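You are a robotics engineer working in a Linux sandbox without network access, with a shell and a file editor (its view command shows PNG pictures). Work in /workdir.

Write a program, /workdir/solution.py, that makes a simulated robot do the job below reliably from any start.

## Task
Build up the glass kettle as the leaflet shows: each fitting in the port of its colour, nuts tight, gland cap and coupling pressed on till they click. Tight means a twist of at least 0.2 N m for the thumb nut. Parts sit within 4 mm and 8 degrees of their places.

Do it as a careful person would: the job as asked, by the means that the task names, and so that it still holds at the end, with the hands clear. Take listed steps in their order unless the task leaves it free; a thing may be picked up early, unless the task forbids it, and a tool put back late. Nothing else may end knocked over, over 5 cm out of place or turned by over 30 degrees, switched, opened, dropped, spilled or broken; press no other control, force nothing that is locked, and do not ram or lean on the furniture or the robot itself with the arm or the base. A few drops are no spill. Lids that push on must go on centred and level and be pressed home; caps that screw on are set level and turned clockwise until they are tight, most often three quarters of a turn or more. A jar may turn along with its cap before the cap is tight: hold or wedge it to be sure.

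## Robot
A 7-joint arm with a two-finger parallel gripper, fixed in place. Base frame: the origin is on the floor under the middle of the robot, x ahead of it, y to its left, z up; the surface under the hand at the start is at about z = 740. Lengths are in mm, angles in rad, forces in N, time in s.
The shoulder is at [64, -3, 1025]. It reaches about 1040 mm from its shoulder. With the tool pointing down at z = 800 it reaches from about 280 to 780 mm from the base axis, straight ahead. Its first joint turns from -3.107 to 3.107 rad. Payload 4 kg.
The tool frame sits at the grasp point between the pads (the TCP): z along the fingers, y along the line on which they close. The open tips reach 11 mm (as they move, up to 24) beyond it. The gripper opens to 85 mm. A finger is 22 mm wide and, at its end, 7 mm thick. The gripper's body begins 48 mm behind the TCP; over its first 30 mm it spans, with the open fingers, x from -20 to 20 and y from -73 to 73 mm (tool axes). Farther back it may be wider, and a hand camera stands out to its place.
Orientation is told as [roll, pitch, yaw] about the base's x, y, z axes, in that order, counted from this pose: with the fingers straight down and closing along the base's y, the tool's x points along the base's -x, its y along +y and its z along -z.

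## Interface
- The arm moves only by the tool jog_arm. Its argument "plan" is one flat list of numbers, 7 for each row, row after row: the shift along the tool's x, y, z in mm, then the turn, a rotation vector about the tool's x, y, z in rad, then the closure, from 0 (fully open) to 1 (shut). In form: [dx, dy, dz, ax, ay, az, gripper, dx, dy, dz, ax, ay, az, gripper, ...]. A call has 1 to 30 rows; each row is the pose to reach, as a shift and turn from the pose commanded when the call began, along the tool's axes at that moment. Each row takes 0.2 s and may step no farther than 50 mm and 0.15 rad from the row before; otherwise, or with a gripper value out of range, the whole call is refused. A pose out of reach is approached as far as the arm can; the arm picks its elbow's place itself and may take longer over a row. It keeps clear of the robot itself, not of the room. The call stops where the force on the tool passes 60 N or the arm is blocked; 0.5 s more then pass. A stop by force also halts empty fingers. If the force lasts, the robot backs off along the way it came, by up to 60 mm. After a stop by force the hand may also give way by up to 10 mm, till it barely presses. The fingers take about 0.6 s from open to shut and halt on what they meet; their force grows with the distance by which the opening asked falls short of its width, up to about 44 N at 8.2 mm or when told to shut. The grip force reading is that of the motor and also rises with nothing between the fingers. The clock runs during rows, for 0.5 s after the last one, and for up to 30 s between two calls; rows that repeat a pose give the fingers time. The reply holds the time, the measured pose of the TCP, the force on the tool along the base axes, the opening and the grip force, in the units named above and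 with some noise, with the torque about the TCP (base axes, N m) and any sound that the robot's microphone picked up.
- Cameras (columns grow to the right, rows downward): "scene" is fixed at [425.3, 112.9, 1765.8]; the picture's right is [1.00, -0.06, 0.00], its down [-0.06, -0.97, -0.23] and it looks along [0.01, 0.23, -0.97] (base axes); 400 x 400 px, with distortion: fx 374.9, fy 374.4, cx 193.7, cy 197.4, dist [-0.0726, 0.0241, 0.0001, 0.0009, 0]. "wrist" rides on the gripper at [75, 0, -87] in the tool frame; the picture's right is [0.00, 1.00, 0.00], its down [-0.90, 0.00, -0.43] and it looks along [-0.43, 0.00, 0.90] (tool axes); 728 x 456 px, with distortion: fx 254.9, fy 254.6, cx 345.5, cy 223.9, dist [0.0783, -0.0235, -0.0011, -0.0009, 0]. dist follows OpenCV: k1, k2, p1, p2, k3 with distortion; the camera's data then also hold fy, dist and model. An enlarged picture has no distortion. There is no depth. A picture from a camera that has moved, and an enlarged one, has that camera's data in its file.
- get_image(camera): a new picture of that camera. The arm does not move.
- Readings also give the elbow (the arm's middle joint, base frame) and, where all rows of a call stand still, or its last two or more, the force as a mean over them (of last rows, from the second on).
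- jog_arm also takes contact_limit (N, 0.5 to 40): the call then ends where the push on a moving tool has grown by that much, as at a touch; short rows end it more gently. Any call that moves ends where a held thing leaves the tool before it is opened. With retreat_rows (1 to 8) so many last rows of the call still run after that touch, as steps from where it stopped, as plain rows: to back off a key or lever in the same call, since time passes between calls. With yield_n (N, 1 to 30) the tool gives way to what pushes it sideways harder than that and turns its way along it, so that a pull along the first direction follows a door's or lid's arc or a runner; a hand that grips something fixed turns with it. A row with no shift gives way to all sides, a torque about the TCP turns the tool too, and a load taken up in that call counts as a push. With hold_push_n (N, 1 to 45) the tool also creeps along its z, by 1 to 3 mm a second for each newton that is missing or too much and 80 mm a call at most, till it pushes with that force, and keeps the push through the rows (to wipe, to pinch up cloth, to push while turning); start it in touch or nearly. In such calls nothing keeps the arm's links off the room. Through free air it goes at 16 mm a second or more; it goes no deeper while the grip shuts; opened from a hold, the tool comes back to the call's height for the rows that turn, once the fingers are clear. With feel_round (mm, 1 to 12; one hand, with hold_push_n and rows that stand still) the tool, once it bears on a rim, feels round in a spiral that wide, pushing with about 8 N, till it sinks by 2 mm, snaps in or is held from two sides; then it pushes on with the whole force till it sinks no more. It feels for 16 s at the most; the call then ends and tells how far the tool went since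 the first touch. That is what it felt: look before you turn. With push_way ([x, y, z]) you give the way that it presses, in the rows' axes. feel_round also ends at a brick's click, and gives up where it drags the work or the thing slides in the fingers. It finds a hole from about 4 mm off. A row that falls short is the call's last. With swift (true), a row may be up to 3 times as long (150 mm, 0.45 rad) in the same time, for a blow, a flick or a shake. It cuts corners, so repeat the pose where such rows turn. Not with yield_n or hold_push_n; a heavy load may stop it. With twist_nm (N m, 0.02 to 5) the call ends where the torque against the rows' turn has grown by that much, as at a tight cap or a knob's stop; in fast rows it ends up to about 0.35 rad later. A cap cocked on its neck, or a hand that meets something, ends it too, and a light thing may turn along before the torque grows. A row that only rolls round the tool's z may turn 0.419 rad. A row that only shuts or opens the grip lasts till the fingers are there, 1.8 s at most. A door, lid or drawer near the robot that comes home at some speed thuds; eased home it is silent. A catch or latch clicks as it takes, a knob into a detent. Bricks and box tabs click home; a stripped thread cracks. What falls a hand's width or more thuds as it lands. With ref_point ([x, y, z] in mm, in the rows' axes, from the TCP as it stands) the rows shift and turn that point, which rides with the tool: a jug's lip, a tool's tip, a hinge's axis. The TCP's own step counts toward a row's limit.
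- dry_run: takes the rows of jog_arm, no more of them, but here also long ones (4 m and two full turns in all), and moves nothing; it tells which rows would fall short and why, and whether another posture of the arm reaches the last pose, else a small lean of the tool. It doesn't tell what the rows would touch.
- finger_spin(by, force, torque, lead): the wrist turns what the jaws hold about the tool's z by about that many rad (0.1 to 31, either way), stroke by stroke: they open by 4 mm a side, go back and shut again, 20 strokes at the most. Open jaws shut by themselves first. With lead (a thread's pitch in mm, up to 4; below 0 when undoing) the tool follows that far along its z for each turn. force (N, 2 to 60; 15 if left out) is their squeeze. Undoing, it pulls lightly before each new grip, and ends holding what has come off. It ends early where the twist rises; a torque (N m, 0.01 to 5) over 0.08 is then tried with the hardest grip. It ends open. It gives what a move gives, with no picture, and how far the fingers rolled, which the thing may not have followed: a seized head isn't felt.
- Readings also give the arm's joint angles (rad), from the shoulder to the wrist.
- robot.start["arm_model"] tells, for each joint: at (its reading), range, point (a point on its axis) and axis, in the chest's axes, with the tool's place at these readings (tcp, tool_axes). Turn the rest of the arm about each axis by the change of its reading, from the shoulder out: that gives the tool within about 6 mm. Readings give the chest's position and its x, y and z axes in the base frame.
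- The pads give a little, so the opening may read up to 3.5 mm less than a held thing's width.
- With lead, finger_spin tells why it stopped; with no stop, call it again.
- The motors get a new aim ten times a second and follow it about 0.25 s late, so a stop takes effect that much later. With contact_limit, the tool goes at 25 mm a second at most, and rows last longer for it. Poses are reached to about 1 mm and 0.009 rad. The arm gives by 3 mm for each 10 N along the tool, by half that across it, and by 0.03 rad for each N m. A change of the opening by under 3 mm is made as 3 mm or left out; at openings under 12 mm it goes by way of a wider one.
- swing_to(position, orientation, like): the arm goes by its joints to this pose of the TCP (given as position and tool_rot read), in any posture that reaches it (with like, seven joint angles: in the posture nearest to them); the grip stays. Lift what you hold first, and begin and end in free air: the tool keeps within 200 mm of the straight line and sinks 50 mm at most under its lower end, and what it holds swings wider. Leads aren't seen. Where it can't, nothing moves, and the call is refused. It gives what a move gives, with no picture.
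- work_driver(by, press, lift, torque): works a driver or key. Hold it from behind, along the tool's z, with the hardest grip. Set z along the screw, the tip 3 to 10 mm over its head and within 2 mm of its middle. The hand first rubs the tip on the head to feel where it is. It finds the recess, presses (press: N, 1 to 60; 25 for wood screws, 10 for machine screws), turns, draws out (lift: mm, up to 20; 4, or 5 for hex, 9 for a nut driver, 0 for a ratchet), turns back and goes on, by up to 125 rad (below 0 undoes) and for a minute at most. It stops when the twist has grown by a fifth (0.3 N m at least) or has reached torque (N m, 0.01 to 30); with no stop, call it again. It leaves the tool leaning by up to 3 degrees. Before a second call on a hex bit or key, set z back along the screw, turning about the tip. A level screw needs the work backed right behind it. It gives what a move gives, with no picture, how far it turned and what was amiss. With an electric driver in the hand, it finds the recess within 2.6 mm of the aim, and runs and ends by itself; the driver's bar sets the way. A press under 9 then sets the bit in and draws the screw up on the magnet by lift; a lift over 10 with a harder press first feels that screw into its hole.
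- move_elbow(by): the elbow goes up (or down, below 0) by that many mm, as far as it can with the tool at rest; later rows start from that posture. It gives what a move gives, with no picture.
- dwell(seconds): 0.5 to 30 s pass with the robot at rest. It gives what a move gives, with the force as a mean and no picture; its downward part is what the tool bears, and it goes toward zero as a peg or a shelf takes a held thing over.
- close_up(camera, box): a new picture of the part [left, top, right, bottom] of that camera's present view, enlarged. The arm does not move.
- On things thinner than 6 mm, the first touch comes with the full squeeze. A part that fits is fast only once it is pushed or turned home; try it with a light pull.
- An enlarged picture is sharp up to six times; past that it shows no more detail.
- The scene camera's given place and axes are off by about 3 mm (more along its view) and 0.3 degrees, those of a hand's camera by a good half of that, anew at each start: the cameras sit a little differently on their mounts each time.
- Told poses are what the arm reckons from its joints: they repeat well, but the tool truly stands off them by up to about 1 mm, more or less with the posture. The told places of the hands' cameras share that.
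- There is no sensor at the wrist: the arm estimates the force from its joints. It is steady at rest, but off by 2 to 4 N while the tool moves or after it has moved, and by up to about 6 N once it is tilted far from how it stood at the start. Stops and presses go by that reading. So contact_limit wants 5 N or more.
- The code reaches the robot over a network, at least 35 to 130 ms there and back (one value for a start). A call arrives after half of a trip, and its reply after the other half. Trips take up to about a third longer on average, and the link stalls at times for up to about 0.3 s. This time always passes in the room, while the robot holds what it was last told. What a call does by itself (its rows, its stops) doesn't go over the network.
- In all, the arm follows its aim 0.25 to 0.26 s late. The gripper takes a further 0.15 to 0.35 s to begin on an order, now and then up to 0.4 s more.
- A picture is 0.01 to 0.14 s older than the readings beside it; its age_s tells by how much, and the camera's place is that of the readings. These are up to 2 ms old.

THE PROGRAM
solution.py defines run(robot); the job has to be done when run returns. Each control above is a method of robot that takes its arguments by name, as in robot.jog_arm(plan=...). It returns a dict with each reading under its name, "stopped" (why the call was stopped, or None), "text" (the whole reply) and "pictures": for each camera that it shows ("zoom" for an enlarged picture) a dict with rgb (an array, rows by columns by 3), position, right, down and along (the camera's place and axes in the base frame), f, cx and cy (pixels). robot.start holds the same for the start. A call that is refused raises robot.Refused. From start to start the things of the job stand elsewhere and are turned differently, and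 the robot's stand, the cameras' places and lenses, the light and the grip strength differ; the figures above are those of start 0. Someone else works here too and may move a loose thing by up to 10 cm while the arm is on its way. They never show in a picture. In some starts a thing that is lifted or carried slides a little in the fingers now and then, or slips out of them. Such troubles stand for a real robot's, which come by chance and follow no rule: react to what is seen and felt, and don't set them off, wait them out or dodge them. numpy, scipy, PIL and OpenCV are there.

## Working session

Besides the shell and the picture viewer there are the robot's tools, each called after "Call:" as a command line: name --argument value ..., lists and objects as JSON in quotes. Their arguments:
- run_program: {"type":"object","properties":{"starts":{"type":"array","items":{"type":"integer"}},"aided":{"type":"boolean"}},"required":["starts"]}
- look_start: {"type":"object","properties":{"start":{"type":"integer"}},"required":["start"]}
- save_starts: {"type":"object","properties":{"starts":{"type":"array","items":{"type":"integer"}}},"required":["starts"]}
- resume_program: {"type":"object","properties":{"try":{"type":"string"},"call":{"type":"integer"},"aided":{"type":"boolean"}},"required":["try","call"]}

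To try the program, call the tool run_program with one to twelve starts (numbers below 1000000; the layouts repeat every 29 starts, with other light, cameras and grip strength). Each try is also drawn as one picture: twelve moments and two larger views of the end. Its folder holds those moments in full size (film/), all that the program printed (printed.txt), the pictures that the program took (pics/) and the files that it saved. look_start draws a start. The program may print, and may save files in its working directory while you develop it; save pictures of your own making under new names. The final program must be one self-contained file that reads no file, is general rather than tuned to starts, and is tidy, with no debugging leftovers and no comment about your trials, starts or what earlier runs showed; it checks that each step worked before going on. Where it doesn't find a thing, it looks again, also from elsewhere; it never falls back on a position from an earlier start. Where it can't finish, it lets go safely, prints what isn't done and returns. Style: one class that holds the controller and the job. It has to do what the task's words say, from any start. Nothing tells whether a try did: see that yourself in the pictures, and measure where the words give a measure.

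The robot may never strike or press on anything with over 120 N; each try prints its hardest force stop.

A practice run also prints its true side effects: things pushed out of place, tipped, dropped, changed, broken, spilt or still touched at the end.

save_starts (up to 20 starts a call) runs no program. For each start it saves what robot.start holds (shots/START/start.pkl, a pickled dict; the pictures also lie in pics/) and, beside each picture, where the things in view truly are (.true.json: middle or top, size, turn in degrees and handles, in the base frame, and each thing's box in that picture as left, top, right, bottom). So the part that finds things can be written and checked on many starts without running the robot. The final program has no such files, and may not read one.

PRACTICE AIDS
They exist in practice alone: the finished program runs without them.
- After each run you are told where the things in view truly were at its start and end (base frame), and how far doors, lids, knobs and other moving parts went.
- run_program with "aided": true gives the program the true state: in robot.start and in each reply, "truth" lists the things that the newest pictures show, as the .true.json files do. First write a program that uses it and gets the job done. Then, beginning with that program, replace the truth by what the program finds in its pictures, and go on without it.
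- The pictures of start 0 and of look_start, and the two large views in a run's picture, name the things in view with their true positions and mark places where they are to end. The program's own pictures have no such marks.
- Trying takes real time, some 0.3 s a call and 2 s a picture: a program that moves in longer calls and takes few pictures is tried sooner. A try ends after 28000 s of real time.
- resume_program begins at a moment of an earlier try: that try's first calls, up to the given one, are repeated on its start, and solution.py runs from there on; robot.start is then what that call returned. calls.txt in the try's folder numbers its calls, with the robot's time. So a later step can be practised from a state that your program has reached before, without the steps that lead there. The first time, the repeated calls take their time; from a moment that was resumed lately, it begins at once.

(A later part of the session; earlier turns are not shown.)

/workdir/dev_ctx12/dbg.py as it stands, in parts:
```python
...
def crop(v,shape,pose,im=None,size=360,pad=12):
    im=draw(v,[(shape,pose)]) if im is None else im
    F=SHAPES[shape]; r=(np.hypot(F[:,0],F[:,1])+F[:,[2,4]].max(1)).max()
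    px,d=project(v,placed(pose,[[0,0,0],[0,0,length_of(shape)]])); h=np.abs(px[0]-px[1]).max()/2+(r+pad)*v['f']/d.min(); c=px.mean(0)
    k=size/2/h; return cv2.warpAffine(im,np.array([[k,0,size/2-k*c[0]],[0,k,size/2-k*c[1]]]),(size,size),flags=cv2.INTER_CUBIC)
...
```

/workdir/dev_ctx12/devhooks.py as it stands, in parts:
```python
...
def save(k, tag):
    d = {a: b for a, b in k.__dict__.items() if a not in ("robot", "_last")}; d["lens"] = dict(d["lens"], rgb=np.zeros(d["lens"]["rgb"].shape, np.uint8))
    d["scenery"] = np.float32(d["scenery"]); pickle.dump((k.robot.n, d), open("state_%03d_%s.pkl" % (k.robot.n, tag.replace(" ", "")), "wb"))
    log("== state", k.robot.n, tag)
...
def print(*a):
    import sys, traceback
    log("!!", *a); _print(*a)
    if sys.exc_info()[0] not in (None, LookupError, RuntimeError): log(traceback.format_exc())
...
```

```bash
cd /workdir && cat dev/a_geom.py dev/b_models.py dev/z_run.py
```

```text
"""Builds up the glass kettle in the order of its leaflet.

Every part is described as one or more solids of revolution. The hand camera finds the parts by
their colours and measures them by fitting their edges, on the bench, in the fingers and in place.
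Lengths are in mm, angles in rad; a pose is a pair (origin, axes) in the base frame.
"""
import contextlib
import itertools
from functools import lru_cache

import cv2
import numpy as np
from scipy import ndimage
from scipy.spatial import cKDTree
from scipy.spatial.transform import Rotation

UP = np.array([0.0, 0.0, 1.0])
TOOL_DOWN = np.diag([-1.0, 1.0, -1.0])
TABLE_Z = 740.0
CAMERA_AT = np.array([75.0, 0.0, -87.5])
CAMERA_LEAN = 0.4454
WRIST_LENGTH = 310.0
OPEN = 85.0
GIVE = 0.15  # mm that the arm gives sideways for each newton


# ---------------------------------------------------------------- geometry

def unit(v):
    v = np.asarray(v, float)
    return v / np.maximum(np.linalg.norm(v, axis=-1, keepdims=True), 1e-12)


def turn(vector):
    """Rotation matrices for rotation vectors."""
    return Rotation.from_rotvec(np.array(vector, float)).as_matrix()


def turn_of(matrix):
    """Rotation vectors for rotation matrices."""
    return Rotation.from_matrix(matrix).as_rotvec()


def heading(angle):
    return np.stack([np.cos(angle), np.sin(angle), np.zeros_like(angle)], -1)


def azimuth(v):
    return np.arctan2(v[1], v[0])


def wrap(angle):
    return (angle + np.pi) % (2 * np.pi) - np.pi


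def angle_between(a, b):
    return np.arccos(np.clip(unit(a) @ unit(b), -1, 1))


def frame(z, x=(0.8, 0.6, 0.01)):
    """Axes with the given z, and x as near to the given one as can be."""
    z = unit(z)
    y = unit(np.cross(z, x))
    return np.stack([np.cross(y, z), y, z], -1)


def tool_down(yaw, lean=0.0):
    """Tool axes with the fingers down; the camera is on the side opposite to yaw."""
    return turn(UP * yaw) @ TOOL_DOWN @ turn([0, lean, 0])


def compose(a, b):
    return a[0] + a[1] @ b[0], a[1] @ b[1]


def inverse(a):
    return -a[1].T @ a[0], a[1].T


def placed(pose, points):
    return pose[0] + np.asarray(points, float) @ pose[1].T


def sphere(count):
    """Evenly spread directions."""
    k = np.arange(count) + 0.5
    z = 1 - 2 * k / count
    return heading(k * np.pi * (3 - 5 ** 0.5)) * np.sqrt(1 - z * z)[:, None] + z[:, None] * UP


# ---------------------------------------------------------------- the parts and the hand

RED, YELLOW, BLUE, GREEN, BLACK, HOLE, WHITE, STEEL, MIRROR, GLASS, COIL, BLADES, AIR = range(13)

DIAL_FOOT, SHAFT_FOOT = 79.5, 165.0
STUDS = 72.0 * heading(np.radians([90.0, 210.0, 330.0]))
PORTS = dict(zip((RED, YELLOW, BLUE), 37.0 * heading(np.radians([270.0, 30.0, 150.0]))))


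def solid(*outline, at=(0.0, 0.0)):
    """Faces (x, y, r0, h0, r1, h1, material) of a solid of revolution.

    The outline lists radius and height, and the material wherever it changes.
    """
    faces, material = [], None
    for a, b in zip(outline, outline[1:]):
        material = a[2] if len(a) > 2 else material
        faces.append((at[0], at[1], a[0], a[1], b[0], b[1] + 0.01 * (a[1] == b[1]), material))
    return faces


SHAPES = {name: np.array(faces, float) for name, faces in {
    "kettle": solid((83, 89.3, BLACK), (83, 95.3), (55.5, 95.3))
    + solid((61.5, 96, GLASS), (61.5, 104), (49.7, 104), (49.7, 92))
    + solid((11, 29, WHITE), (11, 41), (8.3, 41), (5.4, 38), (5.4, 29))
    + sum((solid((4, 95.3, STEEL), (4, 139), (3, 140, WHITE), (0, 140), at=p) for p in STUDS), []),
    "stud": solid((4, 0, STEEL), (4, 17), (3, 18, WHITE), (0, 18)),
    "shaft": solid((5, 0, STEEL), (5, 9), (2.5, 15, WHITE), (0, 15)),
    "dial": solid((17, 0, MIRROR), (17, 9.5), (16, 10.5, WHITE), (1.8, 10.5, HOLE), (0, 10.5)),
    "ring": solid((44, 0, RED), (60, 0), (60, 12), (44, 12), (44, 0)),
    "stirrer": solid((0, 0, STEEL), (2, 0), (5, 4), (5, 20.4, WHITE), (9, 20.4, BLADES), (25, 20.4), (25, 35),
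                     (9, 35), (9, 36, WHITE), (5, 36, STEEL), (5, 174), (2.5, 180), (0, 180)),
    "spindle": solid((0, 0, STEEL), (2, 0), (5, 4), (5, 20.4, MIRROR), (8.9, 20.4), (8.9, 36, WHITE),
                     (5, 36, STEEL), (5, 174), (2.5, 180), (0, 180)),
    "plate": solid((0, 0, BLACK), (61, 0), (61, 10), (13.4, 10, MIRROR), (13.4, 44, WHITE), (10.7, 44, STEEL),
                   (9.4, 42.8, HOLE), (9.4, 0))
    + sum((solid((4.8, 0, BLACK), (11, 0), (11, 10), (4.8, 10, HOLE), (4.8, 0), (0, 0), at=p)
           for p in STUDS), [])
    + sum((solid((13.4, 10, colour), (13.4, 26), (10.7, 26), (9.4, 24.8), (9.4, 10.1, HOLE), (0, 10.1), at=p)
           for colour, p in PORTS.items()), []),
    "nut": solid((5.1, 0, WHITE), (9, 0, MIRROR), (9, 5, WHITE), (12.4, 5, MIRROR), (12.4, 17, WHITE),
                 (4.1, 17, HOLE), (4.1, 1), (5.1, 0)),
    "toppled nut": solid((5.1, 0, MIRROR), (9, 0, STEEL), (9, 5, MIRROR), (12.4, 5, STEEL), (12.4, 17, MIRROR),
                         (4.1, 17), (4.1, 1), (5.1, 0)),
    "gland": solid((5.4, 0, WHITE), (7.5, 0), (9, 2), (9, 21), (13, 21), (13, 37), (8.6, 37), (8.6, 45),
                   (7.7, 46), (5.4, 46, HOLE), (5.4, 0)),
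    "cap": solid((9, 0, BLACK), (13, 0), (13, 13), (12, 14), (5.3, 14, HOLE), (5.3, 10), (9, 10), (9, 0)),
    "coupling": solid((5.2, 15, HOLE), (5.2, 0, GREEN), (10, 0), (11, 1), (11, 21), (10, 22), (0, 22)),
    "pocket": solid((0, 0, STEEL), (2.5, 0), (4.5, 2.7), (4.5, 46), (7, 46), (9, 49), (9, 68, RED), (12, 68),
                    (12, 84), (5.7, 84), (2.9, 81, HOLE), (2.9, 70), (0, 70)),
    "thermometer": solid((0, 0, STEEL), (0.7, 0), (2.5, 4), (2.5, 72), (8, 72), (8, 78), (15.5, 78), (17, 79.5),
                         (17, 89), (16, 90, WHITE), (1.8, 90, BLACK), (0, 90)),
    "funnel": solid((0, 0, GLASS), (2.5, 0), (4, 12), (7, 12), (9, 15), (9, 34, YELLOW), (12, 34), (12, 43),
                    (6, 43, GLASS), (6, 60), (17, 72), (17, 103), (12, 111), (12, 129, WHITE), (8.3, 129, GLASS),
                    (8.3, 111))
    + sum((solid((17.3, h - 0.4, YELLOW), (17.3, h + 0.8)) for h in (78, 86, 94, 102)), []),
    "stopper": solid((0, 0, YELLOW), (5.5, 0), (7, 2), (7, 14), (11, 14), (11, 28), (9.5, 30), (0, 30)),
    "condenser": solid((6, 0, GLASS), (7, 0), (9, 3), (9, 22, BLUE), (12, 22), (12, 31), (8, 31, GLASS),
                       (16, 38, COIL), (16, 102, GLASS), (12, 107), (12, 126, WHITE), (8.3, 126, GLASS),
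                       (8.3, 107)),
    "nozzle": solid((2, 0, BLUE), (5.5, 0), (7, 2), (7, 14), (11, 14), (11, 27), (9.2, 29), (4.7, 29),
                    (4.7, 45.5), (3, 49), (2, 49, HOLE), (2, 0)),
}.items()}


def shape_of(name):
    return name.split()[0]


def look_of(shape, axis):
    """The model whose colours a shape shows along an axis: what of a nut faces up mirrors the bright ceiling."""
    return "toppled nut" if shape == "nut" and abs(axis[2]) < 0.6 else shape


def length_of(shape):
    return round(SHAPES[shape][:, [3, 5]].max(), 1)


def finger_reach(width):
    """How far the finger tips stand beyond the TCP at an opening."""
    return np.sqrt(57.5 ** 2 - (width / 2 - 5.7) ** 2) - 33.0


def hand_boxes(width):
    """The fingers, palm, camera and wrist as boxes (low corner, high corner) in the tool frame."""
    w, tip, boxes = width / 2, finger_reach(width), []
    for half, thick, near, far in ((11, 8, 0, 38), (8, 14.5, 5, 38), (14, 25, 38, 47), (19.5, 32, 47, 75)):
        boxes += [((-half, w, tip - far), (half, w + thick, tip - near)),
                  ((-half, -w - thick, tip - far), (half, -w, tip - near))]
    knuckles = 61 + 0.145 * width
    return np.array(boxes + [((-15.5, -knuckles, -84), (15.5, knuckles, -48)), ((-20, -46, -104), (20, 46, -48)),
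                             ((-37, -37, -260), (37, 37, -103)), ((-53.5, -17, -120), (-30, 17, -81)),
                             ((38, -14, -125), (98, 14, -81)), ((35, -48, -168), (79, 48, -138)),
                             ((-58, -58, -365), (58, 58, -250))], float)


def sight_boxes(width):
    """What of the hand stands in its own camera's view."""
    return np.vstack([hand_boxes(width)[:8], [((-20, -73, -104), (20, 73, -54.5))]])


def body_of(shape):
    """The faces of a shape, for the kettle with a wall round its stand."""
    return np.vstack([SHAPES[shape]] + [(0, 0, 83, 0, 83, 89, GLASS)] * (shape == "kettle"))


@lru_cache(maxsize=None)
def surface_of(shape):
    """Points a few mm apart all over a shape."""
    points = []
    for x, y, r0, h0, r1, h1, _ in body_of(shape):
        for share in np.linspace(0, 1, int(np.hypot(r1 - r0, h1 - h0) / 6) + 2):
            r, h = r0 + share * (r1 - r0), h0 + share * (h1 - h0)
            count = 4 * int(np.clip(r, 2, 5 + r / 5))
            points.append([x, y, h] + r * heading(np.arange(count) * 2 * np.pi / count))
    return np.unique(np.vstack(points).round(1), axis=0)


def box_of(shape):
    return np.array([(surface_of(shape).min(0), surface_of(shape).max(0))])


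def gaps_between(boxes, points):
    """How far each point lies from the nearest of some boxes; below zero within one."""
    return np.maximum(boxes[:, 0] - points[:, None], points[:, None] - boxes[:, 1]).max(-1).min(-1)


def gap_between(boxes, points, cap=40.0):
    near = ((points > boxes[:, 0].min(0) - cap) & (points < boxes[:, 1].max(0) + cap)).all(1)
    return gaps_between(boxes, points[near]).min(initial=cap)


def height_of(pose, boxes):
    """How far boxes at a pose keep above the table."""
    return pose[0][2] + (boxes * pose[1][2]).min(1).sum(-1).min() - TABLE_Z


def clearance(pose, boxes, points, floor):
    return min(gap_between(boxes, (points - pose[0]) @ pose[1]), height_of(pose, boxes) - floor)




def run(robot):
    KettleBuilder(robot).build()
```

Call:
run_program --starts '[216,217,218,219,220,221,222,223,224,226]'

```text
start 216: the program ran to its end; ended at 1645 s after 942 calls; force stops 0; side effects: none; picture: runs/044_start216/film.png
truly, at the start (base frame, mm): paddle stirrer middle [475.0, 463.0, 763.0], turned 145.0 degrees; seal ring middle [503.0, 8.0, 746.0], turned 117.0 degrees; head plate middle [316.0, 252.0, 762.0], turned 135.0 degrees; stirrer gland middle [305.0, 419.0, 817.0], turned -45.0 degrees; thermometer pocket middle [181.0, 292.0, 749.0], turned 1.0 degrees; stem thermometer middle [435.0, 547.0, 750.0], turned 135.0 degrees; dropping funnel middle [674.0, 171.0, 757.0], turned -1.0 degrees; funnel stopper middle [566.0, -43.0, 779.0], turned -45.0 degrees; coil condenser middle [654.0, -51.0, 803.0], turned 38.0 degrees; vacuum nozzle middle [651.0, 42.0, 788.0], turned -45.0 degrees; gland cap middle [590.0, 442.0, 747.0], turned -58.0 degrees; stirrer coupling middle [451.0, 142.0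, 751.0], turned 22.0 degrees; thumb nut middle [366.0, 441.0, 748.0], turned 54.0 degrees; thumb nut middle [686.0, 295.0, 748.0], turned 78.0 degrees; thumb nut middle [346.0, 366.0, 748.0], turned 50.0 degrees; glass kettle middle [515.0, 267.0, 810.0], turned -45.0 degrees
truly, at the end (base frame, mm): head plate middle [522.0, 275.0, 874.0], turned -45.0 degrees; stirrer gland middle [514.0, 268.0, 897.0], turned 106.0 degrees; thermometer pocket middle [488.0, 242.0, 852.0], turned -178.0 degrees; stem thermometer middle [487.0, 242.0, 867.0], turned 164.0 degrees; dropping funnel middle [549.0, 257.0, 908.0], turned -166.0 degrees; funnel stopper middle [550.0, 258.0, 974.0], turned -140.0 degrees; coil condenser middle [504.0, 300.0, 919.0], turned -13.0 degrees; vacuum nozzle middle [504.0, 304.0, 992.0], turned 148.0 degrees; gland cap middle [514.0, 268.0, 919.0], turned -47.0 degrees; stirrer coupling middle [514.0, 268.0, 943.0], turned 143.0 degrees; thumb nut middle [533.0, 198.0, 871.0], turned -50.0 degrees; thumb nut middle [565.0, 319.0, 871.0], turned -178.0 degrees; thumb nut middle [445.0, 286.0, 871.0], turned -129.0 degrees; glass kettle middle [514.0, 268.0, 810.0], turned -45.0 degrees
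Trying again: the nut 1 slipped out of the fingers.
The kettle is built up.

start 217: the program ran to its end; ended at 1610 s after 920 calls; force stops 0; side effects: none; picture: runs/044_start217/film.png
truly, at the start (base frame, mm): paddle stirrer middle [403.0, 506.0, 755.0], turned -67.0 degrees; seal ring middle [755.0, 253.0, 746.0], turned -162.0 degrees; head plate middle [333.0, 293.0, 762.0], turned 136.0 degrees; stirrer gland middle [340.0, 455.0, 817.0], turned -45.0 degrees; thermometer pocket middle [385.0, 160.0, 749.0], turned -125.0 degrees; stem thermometer middle [455.0, 461.0, 750.0], turned -37.0 degrees; dropping funnel middle [508.0, 142.0, 757.0], turned 90.0 degrees; funnel stopper middle [602.0, -8.0, 779.0], turned -45.0 degrees; coil condenser middle [621.0, 410.0, 803.0], turned -108.0 degrees; vacuum nozzle middle [687.0, 77.0, 788.0], turned -45.0 degrees; gland cap middle [676.0, 363.0, 747.0], turned -84.0 degrees; stirrer coupling middle [645.0, 157.0, 751.0], turned -146.0 degrees; thumb nut middle [567.0, 44.0, 748.0], turned 47.0 degrees; thumb nut middle [776.0, 92.0, 748.0], turned -5.0 degrees; thumb nut middle [579.0, 441.0, 748.0], turned 171.0 degrees
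truly, at the end (base frame, mm): head plate middle [556.0, 310.0, 874.0], turned -45.0 degrees; stirrer gland middle [549.0, 303.0, 897.0], turned 135.0 degrees; thermometer pocket middle [522.0, 276.0, 852.0], turned 157.0 degrees; stem thermometer middle [521.0, 276.0, 867.0], turned -133.0 degrees; dropping funnel middle [584.0, 292.0, 908.0], turned 157.0 degrees; funnel stopper middle [585.0, 292.0, 974.0], turned 94.0 degrees; coil condenser middle [536.0, 339.0, 919.0], turned -104.0 degrees; vacuum nozzle middle [540.0, 338.0, 992.0], turned 93.0 degrees; gland cap middle [549.0, 303.0, 919.0], turned -52.0 degrees; stirrer coupling middle [549.0, 302.0, 943.0], turned 74.0 degrees; thumb nut middle [568.0, 232.0, 871.0], turned 176.0 degrees; thumb nut middle [601.0, 353.0, 871.0], turned 56.0 degrees; thumb nut middle [480.0, 321.0, 871.0], turned 84.0 degrees; glass kettle middle [549.0, 302.0, 810.0], turned -45.0 degrees; leaflet middle [777.0, 529.0, 873.0], turned -45.0 degrees
Trying again: the fingers missed the coupling.
The kettle is built up.

start 218: the program ran to its end; ended at 1514 s after 871 calls; force stops 0; side effects: none; picture: runs/044_start218/film.png
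truly, at the start (base frame, mm): paddle stirrer middle [451.0, 454.0, 755.0], turned -81.0 degrees; seal ring middle [515.0, 90.0, 746.0], turned -136.0 degrees; head plate middle [384.0, 229.0, 762.0], turned 136.0 degrees; stirrer gland middle [375.0, 419.0, 817.0], turned -45.0 degrees; thermometer pocket middle [456.0, 331.0, 749.0], turned 178.0 degrees; stem thermometer middle [412.0, 387.0, 750.0], turned 134.0 degrees; dropping funnel middle [646.0, -116.0, 757.0], turned -61.0 degrees; funnel stopper middle [637.0, -43.0, 779.0], turned -45.0 degrees; coil condenser middle [664.0, 57.0, 803.0], turned -116.0 degrees; vacuum nozzle middle [722.0, 42.0, 788.0], turned -45.0 degrees; gland cap middle [533.0, 553.0, 747.0], turned 14.0 degrees; stirrer coupling middle [675.0, 176.0, 751.0], turned 116.0 degrees; thumb nut middle [718.0, 159.0, 748.0], turned -134.0 degrees; thumb nut middle [873.0, 81.0, 748.0], turned 81.0 degrees; thumb nut middle [522.0, 391.0, 748.0], turned 12.0 degrees; glass kettle middle [585.0, 267.0, 810.0], turned -45.0 degrees
truly, at the end (base frame, mm): head plate middle [593.0, 274.0, 874.0], turned -45.0 degrees; stirrer gland middle [586.0, 267.0, 897.0], turned -165.0 degrees; thermometer pocket middle [559.0, 240.0, 852.0], turned 146.0 degrees; stem thermometer middle [559.0, 240.0, 867.0], turned -146.0 degrees; dropping funnel middle [621.0, 257.0, 908.0], turned 45.0 degrees; funnel stopper middle [622.0, 257.0, 974.0], turned -173.0 degrees; coil condenser middle [577.0, 306.0, 919.0], turned 172.0 degrees; vacuum nozzle middle [576.0, 302.0, 992.0], turned -45.0 degrees; gland cap middle [586.0, 267.0, 919.0], turned -92.0 degrees; stirrer coupling middle [586.0, 267.0, 943.0], turned -103.0 degrees; thumb nut middle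 [636.0, 317.0, 871.0], turned 130.0 degrees; thumb nut middle [516.0, 285.0, 871.0], turned 38.0 degrees; thumb nut middle [604.0, 197.0, 871.0], turned -76.0 degrees; glass kettle middle [585.0, 267.0, 810.0], turned -45.0 degrees; leaflet middle [839.0, 385.0, 873.0], turned -41.0 degrees
The kettle is built up.

start 219: the program ran to its end; ended at 1700 s after 910 calls; force stops 0; side effects: none; picture: runs/044_start219/film.png
truly, at the start (base frame, mm): paddle stirrer middle [406.0, 542.0, 755.0], turned 73.0 degrees; seal ring middle [401.0, 128.0, 746.0], turned -37.0 degrees; head plate middle [245.0, 323.0, 762.0], turned 135.0 degrees; stirrer gland middle [234.0, 490.0, 817.0], turned -45.0 degrees; thermometer pocket middle [371.0, 582.0, 749.0], turned 59.0 degrees; stem thermometer middle [322.0, 451.0, 750.0], turned -30.0 degrees; dropping funnel middle [336.0, 205.0, 760.0], turned -45.0 degrees; funnel stopper middle [496.0, 28.0, 779.0], turned -45.0 degrees; coil condenser middle [636.0, 96.0, 803.0], turned 173.0 degrees; vacuum nozzle middle [581.0, 112.0, 788.0], turned -45.0 degrees; gland cap middle [366.0, 247.0, 747.0], turned -173.0 degrees; stirrer coupling middle [221.0, 202.0, 751.0], turned -82.0 degrees; thumb nut middle [608.0, 281.0, 748.0], turned 18.0 degrees; thumb nut middle [556.0, 219.0, 748.0], turned 143.0 degrees; thumb nut middle [552.0, 424.0, 748.0], turned -81.0 degrees; glass kettle middle [444.0, 338.0, 810.0], turned -45.0 degrees
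truly, at the end (base frame, mm): head plate middle [450.0, 345.0, 874.0], turned -46.0 degrees; stirrer gland middle [443.0, 338.0, 897.0], turned -89.0 degrees; thermometer pocket middle [415.0, 311.0, 852.0], turned 134.0 degrees; stem thermometer middle [415.0, 311.0, 867.0], turned -139.0 degrees; dropping funnel middle [478.0, 328.0, 908.0], turned -152.0 degrees; funnel stopper middle [478.0, 328.0, 974.0], turned -174.0 degrees; coil condenser middle [433.0, 377.0, 919.0], turned 180.0 degrees; vacuum nozzle middle [432.0, 373.0, 992.0], turned -35.0 degrees; gland cap middle [443.0, 338.0, 919.0], turned -133.0 degrees; stirrer coupling middle [442.0, 337.0, 943.0], turned 62.0 degrees; thumb nut middle [461.0, 268.0, 871.0], turned 104.0 degrees; thumb nut middle [373.0, 356.0, 871.0], turned -172.0 degrees; thumb nut middle [494.0, 388.0, 871.0], turned 79.0 degrees; glass kettle middle [443.0, 337.0, 810.0], turned -45.0 degrees
Trying again: the fingers missed the stirrer.
The kettle is built up.

start 220: the program ran to its end; ended at 1667 s after 986 calls; force stops 0; side effects: none; picture: runs/044_start220/film.png
truly, at the start (base frame, mm): paddle stirrer middle [253.0, 554.0, 755.0], turned -135.0 degrees; seal ring middle [378.0, 153.0, 746.0], turned 125.0 degrees; head plate middle [188.0, 315.0, 762.0], turned 109.0 degrees; stirrer gland middle [199.0, 525.0, 817.0], turned -45.0 degrees; thermometer pocket middle [259.0, 450.0, 749.0], turned -81.0 degrees; stem thermometer middle [409.0, 686.0, 750.0], turned -136.0 degrees; dropping funnel middle [687.0, 240.0, 757.0], turned -34.0 degrees; funnel stopper middle [460.0, 63.0, 779.0], turned -45.0 degrees; coil condenser middle [404.0, 155.0, 768.0], turned -51.0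 degrees; vacuum nozzle middle [545.0, 148.0, 788.0], turned -45.0 degrees; gland cap middle [557.0, 328.0, 747.0], turned -31.0 degrees; stirrer coupling middle [480.0, 11.0, 751.0], turned 23.0 degrees; thumb nut middle [517.0, 296.0, 748.0], turned 120.0 degrees; thumb nut middle [596.0, 280.0, 748.0], turned -179.0 degrees; thumb nut middle [540.0, 470.0, 748.0], turned 148.0 degrees; blue plug middle [550.0, -10.0, 747.0], turned -38.0 degrees
truly, at the end (base frame, mm): head plate middle [415.0, 381.0, 874.0], turned -45.0 degrees; stirrer gland middle [408.0, 374.0, 897.0], turned 105.0 degrees; thermometer pocket middle [381.0, 348.0, 852.0], turned 73.0 degrees; stem thermometer middle [381.0, 349.0, 867.0], turned 123.0 degrees; dropping funnel middle [443.0, 363.0, 908.0], turned -144.0 degrees; funnel stopper middle [443.0, 364.0, 974.0], turned 101.0 degrees; coil condenser middle [400.0, 407.0, 919.0], turned 26.0 degrees; vacuum nozzle middle [398.0, 410.0, 992.0], turned 79.0 degrees; gland cap middle [408.0, 374.0, 919.0], turned -57.0 degrees; stirrer coupling middle [408.0, 374.0, 943.0], turned 165.0 degrees; thumb nut middle [426.0, 304.0, 871.0], turned -172.0 degrees; thumb nut middle [339.0, 392.0, 871.0], turned -7.0 degrees; thumb nut middle [459.0, 424.0, 871.0], turned -178.0 degrees; glass kettle middle [408.0, 373.0, 810.0], turned -45.0 degrees
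Trying again: the condenser slipped out of the fingers.
Trying again: the fingers can't get round the ring.
Trying again: the nut 2 slipped out of the fingers.
The kettle is built up.

start 221: the program ran to its end; ended at 1508 s after 869 calls; force stops 0; side effects: none; picture: runs/044_start221/film.png
truly, at the start (base frame, mm): paddle stirrer middle [431.0, -371.0, 755.0], turned -165.0 degrees; seal ring middle [29.0, -431.0, 746.0], turned 122.0 degrees; head plate middle [252.0, -245.0, 762.0], turned 45.0 degrees; stirrer gland middle [419.0, -234.0, 817.0], turned -135.0 degrees; thermometer pocket middle [209.0, -147.0, 749.0], turned 135.0 degrees; stem thermometer middle [401.0, -57.0, 750.0], turned 142.0 degrees; dropping funnel middle [223.0, -748.0, 757.0], turned 145.0 degrees; funnel stopper middle [-43.0, -496.0, 779.0], turned -135.0 degrees; coil condenser middle [236.0, -584.0, 803.0], turned -98.0 degrees; vacuum nozzle middle [42.0, -581.0, 788.0], turned -135.0 degrees; gland cap middle [400.0, -288.0, 747.0], turned 166.0 degrees; stirrer coupling middle [122.0, -229.0, 751.0], turned -177.0 degrees; thumb nut middle [166.0, -331.0, 748.0], turned 159.0 degrees; thumb nut middle [147.0, -543.0, 748.0], turned -80.0 degrees; thumb nut middle [185.0, -620.0, 748.0], turned 173.0 degrees; glass kettle middle [267.0, -444.0, 810.0], turned -135.0 degrees
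truly, at the end (base frame, mm): head plate middle [274.0, -449.0, 874.0], turned -135.0 degrees; stirrer gland middle [267.0, -442.0, 897.0], turned 77.0 degrees; thermometer pocket middle [240.0, -415.0, 852.0], turned 56.0 degrees; stem thermometer middle [240.0, -415.0, 867.0], turned 32.0 degrees; dropping funnel middle [257.0, -478.0, 908.0], turned -40.0 degrees; funnel stopper middle [257.0, -478.0, 974.0], turned -131.0 degrees; coil condenser middle [299.0, -434.0, 919.0], turned -59.0 degrees; vacuum nozzle middle [302.0, -432.0, 992.0], turned -4.0 degrees; gland cap middle [267.0, -442.0, 919.0], turned 115.0 degrees; stirrer coupling middle [267.0, -441.0, 943.0], turned -64.0 degrees; thumb nut middle [286.0, -372.0, 871.0], turned -67.0 degrees; thumb nut middle [318.0, -492.0, 871.0], turned 178.0 degrees; thumb nut middle [198.0, -460.0, 871.0], turned -103.0 degrees; glass kettle middle [267.0, -442.0, 810.0], turned -135.0 degrees; leaflet middle [522.0, -605.0, 873.0], turned -135.0 degrees
The kettle is built up.

start 222: the program ran to its end; ended at 1605 s after 913 calls; force stops 0; side effects: none; picture: runs/044_start222/film.png
truly, at the start (base frame, mm): paddle stirrer middle [452.0, 554.0, 764.0], turned 66.0 degrees; seal ring middle [731.0, 159.0, 747.0], turned 126.0 degrees; head plate middle [316.0, 236.0, 762.0], turned 141.0 degrees; stirrer gland middle [305.0, 419.0, 817.0], turned -45.0 degrees; thermometer pocket middle [360.0, 380.0, 749.0], turned 151.0 degrees; stem thermometer middle [635.0, 359.0, 750.0], turned 88.0 degrees; dropping funnel middle [561.0, 21.0, 757.0], turned 152.0 degrees; funnel stopper middle [566.0, -43.0, 779.0], turned -45.0 degrees; coil condenser middle [640.0, 180.0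, 803.0], turned 162.0 degrees; vacuum nozzle middle [651.0, 42.0, 788.0], turned -45.0 degrees; gland cap middle [499.0, 415.0, 747.0], turned -34.0 degrees; stirrer coupling middle [518.0, -9.0, 751.0], turned 154.0 degrees; thumb nut middle [487.0, 85.0, 748.0], turned -136.0 degrees; thumb nut middle [663.0, 252.0, 748.0], turned 108.0 degrees; thumb nut middle [425.0, 341.0, 748.0], turned -149.0 degrees; glass kettle middle [515.0, 267.0, 810.0], turned -45.0 degrees
truly, at the end (base frame, mm): head plate middle [521.0, 276.0, 874.0], turned -45.0 degrees; stirrer gland middle [514.0, 268.0, 897.0], turned -149.0 degrees; thermometer pocket middle [488.0, 242.0, 852.0], turned 149.0 degrees; stem thermometer middle [488.0, 241.0, 867.0], turned -147.0 degrees; dropping funnel middle [549.0, 259.0, 908.0], turned 58.0 degrees; funnel stopper middle [550.0, 259.0, 974.0], turned -49.0 degrees; coil condenser middle [508.0, 305.0, 919.0], turned 110.0 degrees; vacuum nozzle middle [504.0, 303.0, 992.0], turned 72.0 degrees; gland cap middle [514.0, 268.0, 919.0], turned -56.0 degrees; stirrer coupling middle [513.0, 268.0, 943.0], turned 155.0 degrees; thumb nut middle [532.0, 197.0, 871.0], turned 44.0 degrees; thumb nut middle [565.0, 318.0, 871.0], turned 54.0 degrees; thumb nut middle [444.0, 286.0, 871.0], turned -89.0 degrees; glass kettle middle [514.0, 267.0, 810.0], turned -45.0 degrees
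Trying again: the fingers missed the plate.
The kettle is built up.

start 223: the program ran to its end; ended at 1502 s after 890 calls; force stops 0; side effects: none; picture: runs/044_start223/film.png
truly, at the start (base frame, mm): paddle stirrer middle [618.0, -16.0, 755.0], turned -5.0 degrees; seal ring middle [375.0, -383.0, 746.0], turned -93.0 degrees; head plate middle [367.0, -110.0, 762.0], turned 13.0 degrees; stirrer gland middle [512.0, 31.0, 817.0], turned -90.0 degrees; thermometer pocket middle [527.0, -32.0, 749.0], turned 152.0 degrees; stem thermometer middle [720.0, -26.0, 750.0], turned 110.0 degrees; dropping funnel middle [657.0, -436.0, 757.0], turned -69.0 degrees; funnel stopper middle [370.0, -481.0, 779.0], turned -90.0 degrees; coil condenser middle [312.0, -495.0, 803.0], turned 150.0 degrees; vacuum nozzle middle [490.0, -481.0, 788.0], turned -90.0 degrees; gland cap middle [580.0, -95.0, 747.0], turned -157.0 degrees; stirrer coupling middle [502.0, -377.0, 751.0], turned -91.0 degrees; thumb nut middle [679.0, -335.0, 748.0], turned -128.0 degrees; thumb nut middle [699.0, -201.0, 748.0], turned -9.0 degrees; thumb nut middle [586.0, -361.0, 748.0], turned -66.0 degrees; glass kettle middle [553.0, -225.0, 810.0], turned -90.0 degrees
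truly, at the end (base frame, mm): seal ring middle [553.0, -225.0, 846.0], turned 162.0 degrees; head plate middle [564.0, -225.0, 874.0], turned -91.0 degrees; stirrer gland middle [553.0, -225.0, 897.0], turned 7.0 degrees; thermometer pocket middle [516.0, -225.0, 852.0], turned 165.0 degrees; stem thermometer middle [517.0, -225.0, 867.0], turned 68.0 degrees; dropping funnel middle [572.0, -257.0, 908.0], turned -14.0 degrees; funnel stopper middle [572.0, -257.0, 974.0], turned -144.0 degrees; coil condenser middle [573.0, -196.0, 919.0], turned 7.0 degrees; vacuum nozzle middle [573.0, -192.0, 992.0], turned -142.0 degrees; gland cap middle [553.0, -225.0, 919.0], turned -34.0 degrees; stirrer coupling middle [553.0, -225.0, 943.0], turned -90.0 degrees; thumb nut middle [625.0, -225.0, 871.0], turned 129.0 degrees; thumb nut middle [517.0, -287.0, 871.0], turned -45.0 degrees; thumb nut middle [517.0, -162.0, 871.0], turned -33.0 degrees; glass kettle middle [553.0, -225.0, 810.0], turned -90.0 degrees
The kettle is built up.

start 224: the program ran to its end; ended at 1488 s after 841 calls; force stops 0; side effects: none; picture: runs/044_start224/film.png
truly, at the start (base frame, mm): paddle stirrer middle [359.0, 603.0, 755.0], turned 57.0 degrees; seal ring middle [475.0, 141.0, 746.0], turned -135.0 degrees; head plate middle [280.0, 311.0, 762.0], turned 43.0 degrees; stirrer gland middle [269.0, 525.0, 817.0], turned -45.0 degrees; thermometer pocket middle [149.0, 372.0, 749.0], turned 25.0 degrees; stem thermometer middle [177.0, 466.0, 789.0], turned 160.0 degrees; dropping funnel middle [645.0, 305.0, 757.0], turned 176.0 degrees; funnel stopper middle [531.0, 63.0, 779.0], turned -45.0 degrees; coil condenser middle [591.0, 189.0,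 803.0], turned 139.0 degrees; vacuum nozzle middle [616.0, 148.0, 788.0], turned -45.0 degrees; gland cap middle [348.0, 553.0, 747.0], turned -97.0 degrees; stirrer coupling middle [424.0, 227.0, 751.0], turned -105.0 degrees; thumb nut middle [372.0, 430.0, 748.0], turned -42.0 degrees; thumb nut middle [368.0, 167.0, 748.0], turned -147.0 degrees; thumb nut middle [429.0, 613.0, 748.0], turned 48.0 degrees; glass kettle middle [479.0, 373.0, 810.0], turned -45.0 degrees
truly, at the end (base frame, mm): head plate middle [487.0, 381.0, 874.0], turned -45.0 degrees; stirrer gland middle [479.0, 374.0, 897.0], turned 164.0 degrees; thermometer pocket middle [452.0, 347.0, 852.0], turned -162.0 degrees; stem thermometer middle [453.0, 347.0, 867.0], turned 32.0 degrees; dropping funnel middle [515.0, 364.0, 908.0], turned 172.0 degrees; funnel stopper middle [515.0, 364.0, 974.0], turned -95.0 degrees; coil condenser middle [471.0, 413.0, 919.0], turned 156.0 degrees; vacuum nozzle middle [470.0, 410.0, 992.0], turned -2.0 degrees; gland cap middle [479.0, 374.0, 919.0], turned 65.0 degrees; stirrer coupling middle [479.0, 373.0, 943.0], turned 175.0 degrees; thumb nut middle [498.0, 304.0, 871.0], turned 98.0 degrees; thumb nut middle [410.0, 392.0, 871.0], turned -114.0 degrees; thumb nut middle [530.0, 424.0, 871.0], turned 2.0 degrees; glass kettle middle [479.0, 373.0, 810.0], turned -45.0 degrees; leaflet middle [651.0, 617.0, 873.0], turned -53.0 degrees
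The kettle is built up.

start 226: the program ran to its end; ended at 1589 s after 910 calls; force stops 0; side effects: none; picture: runs/044_start226/film.png
truly, at the start (base frame, mm): paddle stirrer middle [395.0, 419.0, 755.0], turned 142.0 degrees; seal ring middle [256.0, 293.0, 746.0], turned -39.0 degrees; head plate middle [107.0, 448.0, 762.0], turned 135.0 degrees; stirrer gland middle [93.0, 631.0, 817.0], turned -45.0 degrees; thermometer pocket middle [195.0, 597.0, 749.0], turned -60.0 degrees; stem thermometer middle [234.0, 721.0, 750.0], turned 22.0 degrees; dropping funnel middle [586.0, 408.0, 757.0], turned 44.0 degrees; funnel stopper middle [354.0, 169.0, 779.0], turned -45.0 degrees; coil condenser middle [321.0, 265.0, 803.0], turned -65.0 degrees; vacuum nozzle middle [439.0, 254.0, 788.0], turned -45.0 degrees; gland cap middle [384.0, 592.0, 747.0], turned -139.0 degrees; stirrer coupling middle [181.0, 364.0, 751.0], turned -71.0 degrees; thumb nut middle [362.0, 660.0, 748.0], turned 149.0 degrees; thumb nut middle [421.0, 529.0, 748.0], turned 152.0 degrees; thumb nut middle [527.0, 373.0, 748.0], turned -179.0 degrees; white plug middle [476.0, 128.0, 747.0], turned -26.0 degrees
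truly, at the end (base frame, mm): head plate middle [311.0, 487.0, 874.0], turned -46.0 degrees; stirrer gland middle [303.0, 480.0, 897.0], turned -76.0 degrees; thermometer pocket middle [277.0, 453.0, 852.0], turned 132.0 degrees; stem thermometer middle [277.0, 453.0, 867.0], turned 134.0 degrees; dropping funnel middle [339.0, 470.0, 908.0], turned -135.0 degrees; funnel stopper middle [339.0, 470.0, 974.0], turned 47.0 degrees; coil condenser middle [295.0, 518.0, 919.0], turned 160.0 degrees; vacuum nozzle middle [294.0, 514.0, 992.0], turned 178.0 degrees; gland cap middle [303.0, 480.0, 919.0], turned 163.0 degrees; stirrer coupling middle [303.0, 479.0, 943.0], turned -91.0 degrees; thumb nut middle [354.0, 530.0, 871.0], turned -96.0 degrees; thumb nut middle [321.0, 410.0, 871.0], turned 177.0 degrees; thumb nut middle [233.0, 498.0, 871.0], turned -172.0 degrees; glass kettle middle [303.0, 479.0, 810.0], turned -45.0 degrees; leaflet middle [499.0, 719.0, 873.0], turned -44.0 degrees
The kettle is built up.
```

```bash
cd /workdir && ls runs/044_start220 runs/044_start220/film | head -60 && ls runs/044_start220/pics | tail -n 6 && sed -n '1,3p;300,304p' runs/044_start220/calls.txt | cut -c1-260 && python3 - <<'E'
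from PIL import Image
S=[216,217,218,219,220,221,222,223,224,226]
W=Image.new('RGB',(3*640,4*400))
for i,s in enumerate(S):
    im=Image.open(f'/workdir/runs/044_start{s}/film.png'); W.paste(im.crop((640,600,1280,1000)),((i%3)*640,(i//3)*400))
W.save('/workdir/pics/ends044.png')
E
```

```text
runs/044_start220:
calls.txt
film
film.png
pics
printed.txt
solution.py

runs/044_start220/film:
00_0s.png
01_51s.png
02_132s.png
03_192s.png
04_284s.png
05_394s.png
06_611s.png
07_841s.png
08_1041s.png
09_1216s.png
10_1500s.png
11_1667s.png
992_zoom.json
992_zoom.png
993_zoom.json
993_zoom.png
998_zoom.json
998_zoom.png
1 1.0 s jog_arm
2 8.7 s swing_to
3 9.7 s jog_arm
300 480.1 s jog_arm
301 481.7 s jog_arm
302 483.1 s jog_arm
303 487.0 s swing_to
304 488.0 s jog_arm
```

View /workdir/runs/044_start220/film.png

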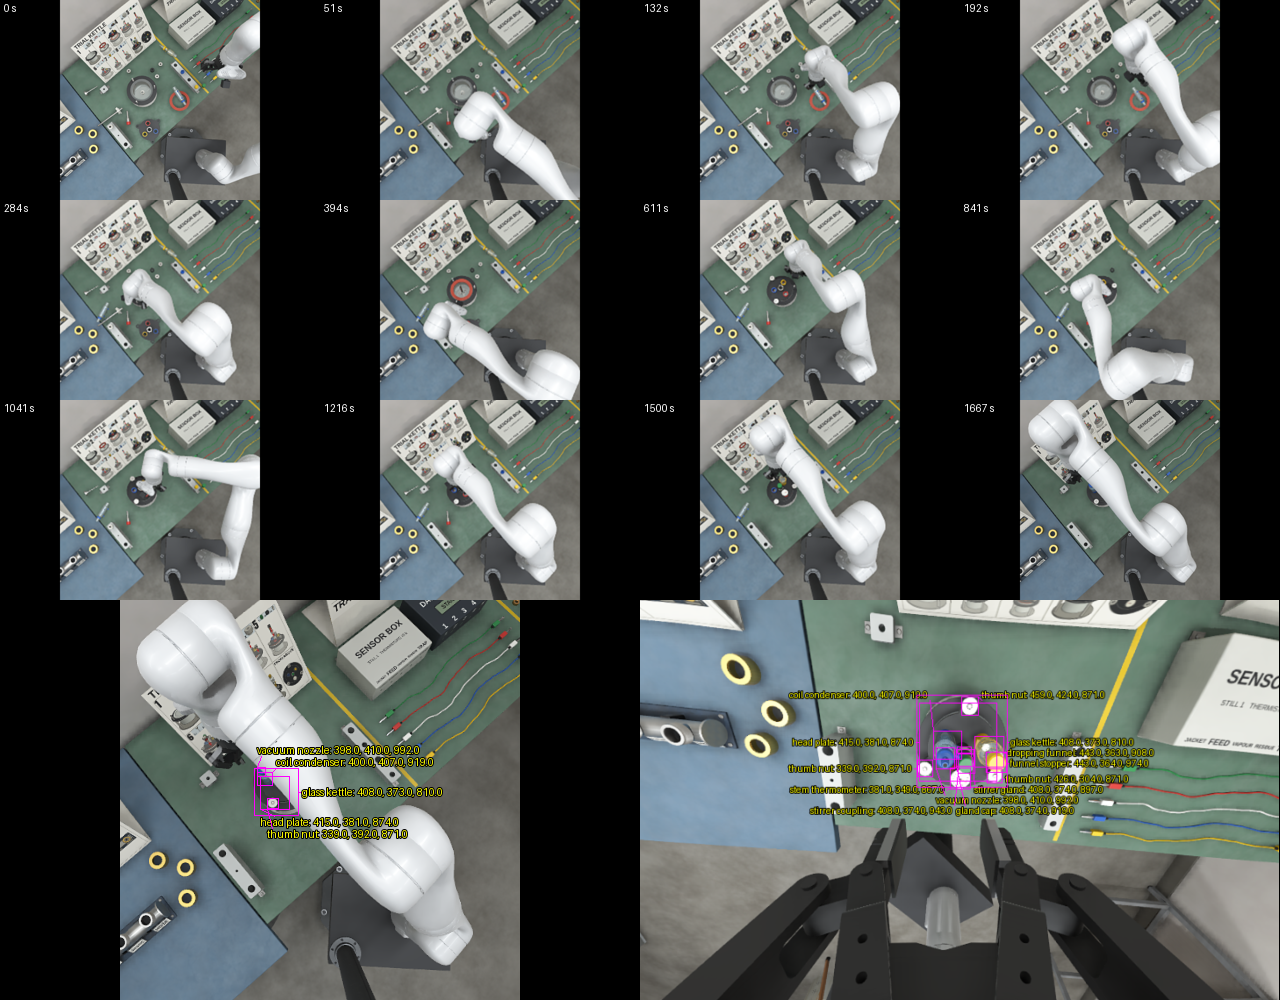

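```bash
cd /workdir && python3 - <<'E'
from PIL import Image, ImageDraw
import glob, numpy as np
S=[216,217,218,219,220,221,222,223,224,226]
W=Image.new('RGB',(4*480,3*300))
for i,s in enumerate(S):
    fs=sorted(glob.glob(f'/workdir/runs/044_start{s}/pics/*_zoom.png'),key=lambda f:int(f.split('/')[-1].split('_')[0]))
    im=Image.open(fs[-2]).convert('RGB').resize((480,300)); ImageDraw.Draw(im).text((5,5),str(s),fill='yellow'); W.paste(im,((i%4)*480,(i//4)*300))
W.save('/workdir/pics/ends044.png')
# reported end middles: kettle(x,y,turn), gland, pocket, thermometer, funnel, stopper, nozzle, cap, coupling, nuts
D={216:[(514,268,-45),(514,268),(488,242),(487,242),(549,257),(550,258),(504,304),(514,268),(514,268),(533,198),(565,319),(445,286)],
217:[(549,302,-45),(549,303),(522,276),(521,276),(584,292),(585,292),(540,338),(549,303),(549,302),(568,232),(601,353),(480,321)],
218:[(585,267,-45),(586,267),(559,240),(559,240),(621,257),(622,257),(576,302),(586,267),(586,267),(636,317),(516,285),(604,197)],
219:[(443,337,-45),(443,338),(415,311),(415,311),(478,328),(478,328),(432,373),(443,338),(442,337),(461,268),(373,356),(494,388)],
220:[(408,373,-45),(408,374),(381,348),(381,349),(443,363),(443,364),(398,410),(408,374),(408,374),(426,304),(339,392),(459,424)],
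221:[(267,-442,-135),(267,-442),(240,-415),(240,-415),(257,-478),(257,-478),(302,-432),(267,-442),(267,-441),(286,-372),(318,-492),(198,-460)],
222:[(514,267,-45),(514,268),(488,242),(488,241),(549,259),(550,259),(504,303),(514,268),(513,268),(532,197),(565,318),(444,286)],
223:[(553,-225,-90),(553,-225),(516,-225),(517,-225),(572,-257),(572,-257),(573,-192),(553,-225),(553,-225),(625,-225),(517,-287),(517,-162)],
224:[(479,373,-45),(479,374),(452,347),(453,347),(515,364),(515,364),(470,410),(479,374),(479,373),(498,304),(410,392),(530,424)],
226:[(303,479,-45),(303,480),(277,453),(277,453),(339,470),(339,470),(294,514),(303,480),(303,479),(354,530),(321,410),(233,498)]}
for s,d in D.items():
    K=np.array(d[0][:2]); at=lambda r,a:K+r*np.array([np.cos(np.radians(a+d[0][2])),np.sin(np.radians(a+d[0][2]))])
    want=[K,at(37,270),at(37,270),at(37,30),at(37,30),at(37,150),K,K]
    e=[np.linalg.norm(np.array(p)-w) for p,w in zip(d[1:9],want)]+[min(np.linalg.norm(np.array(p)-at(72,a)) for a in (90,210,330)) for p in d[9:]]
    print(s,'worst offset %.1f mm'%max(e))
E
cmp solution.py runs/044_start220/solution.py && echo same file; for s in 216 217 218 219 220 221 222 223 224 226; do echo "$s: $(tr '\n' '|' < runs/044_start$s/printed.txt)"; done
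```

```text
216 worst offset 1.6 mm
217 worst offset 1.8 mm
218 worst offset 1.3 mm
219 worst offset 1.8 mm
220 worst offset 2.3 mm
221 worst offset 1.2 mm
222 worst offset 1.7 mm
223 worst offset 1.8 mm
224 worst offset 1.4 mm
226 worst offset 1.0 mm
same file
216: Trying again: the nut 1 slipped out of the fingers.|The kettle is built up.|
217: Trying again: the fingers missed the coupling.|The kettle is built up.|
218: The kettle is built up.|
219: Trying again: the fingers missed the stirrer.|The kettle is built up.|
220: Trying again: the condenser slipped out of the fingers.|Trying again: the fingers can't get round the ring.|Trying again: the nut 2 slipped out of the fingers.|The kettle is built up.|
221: The kettle is built up.|
222: Trying again: the fingers missed the plate.|The kettle is built up.|
223: The kettle is built up.|
224: The kettle is built up.|
226: The kettle is built up.|
```

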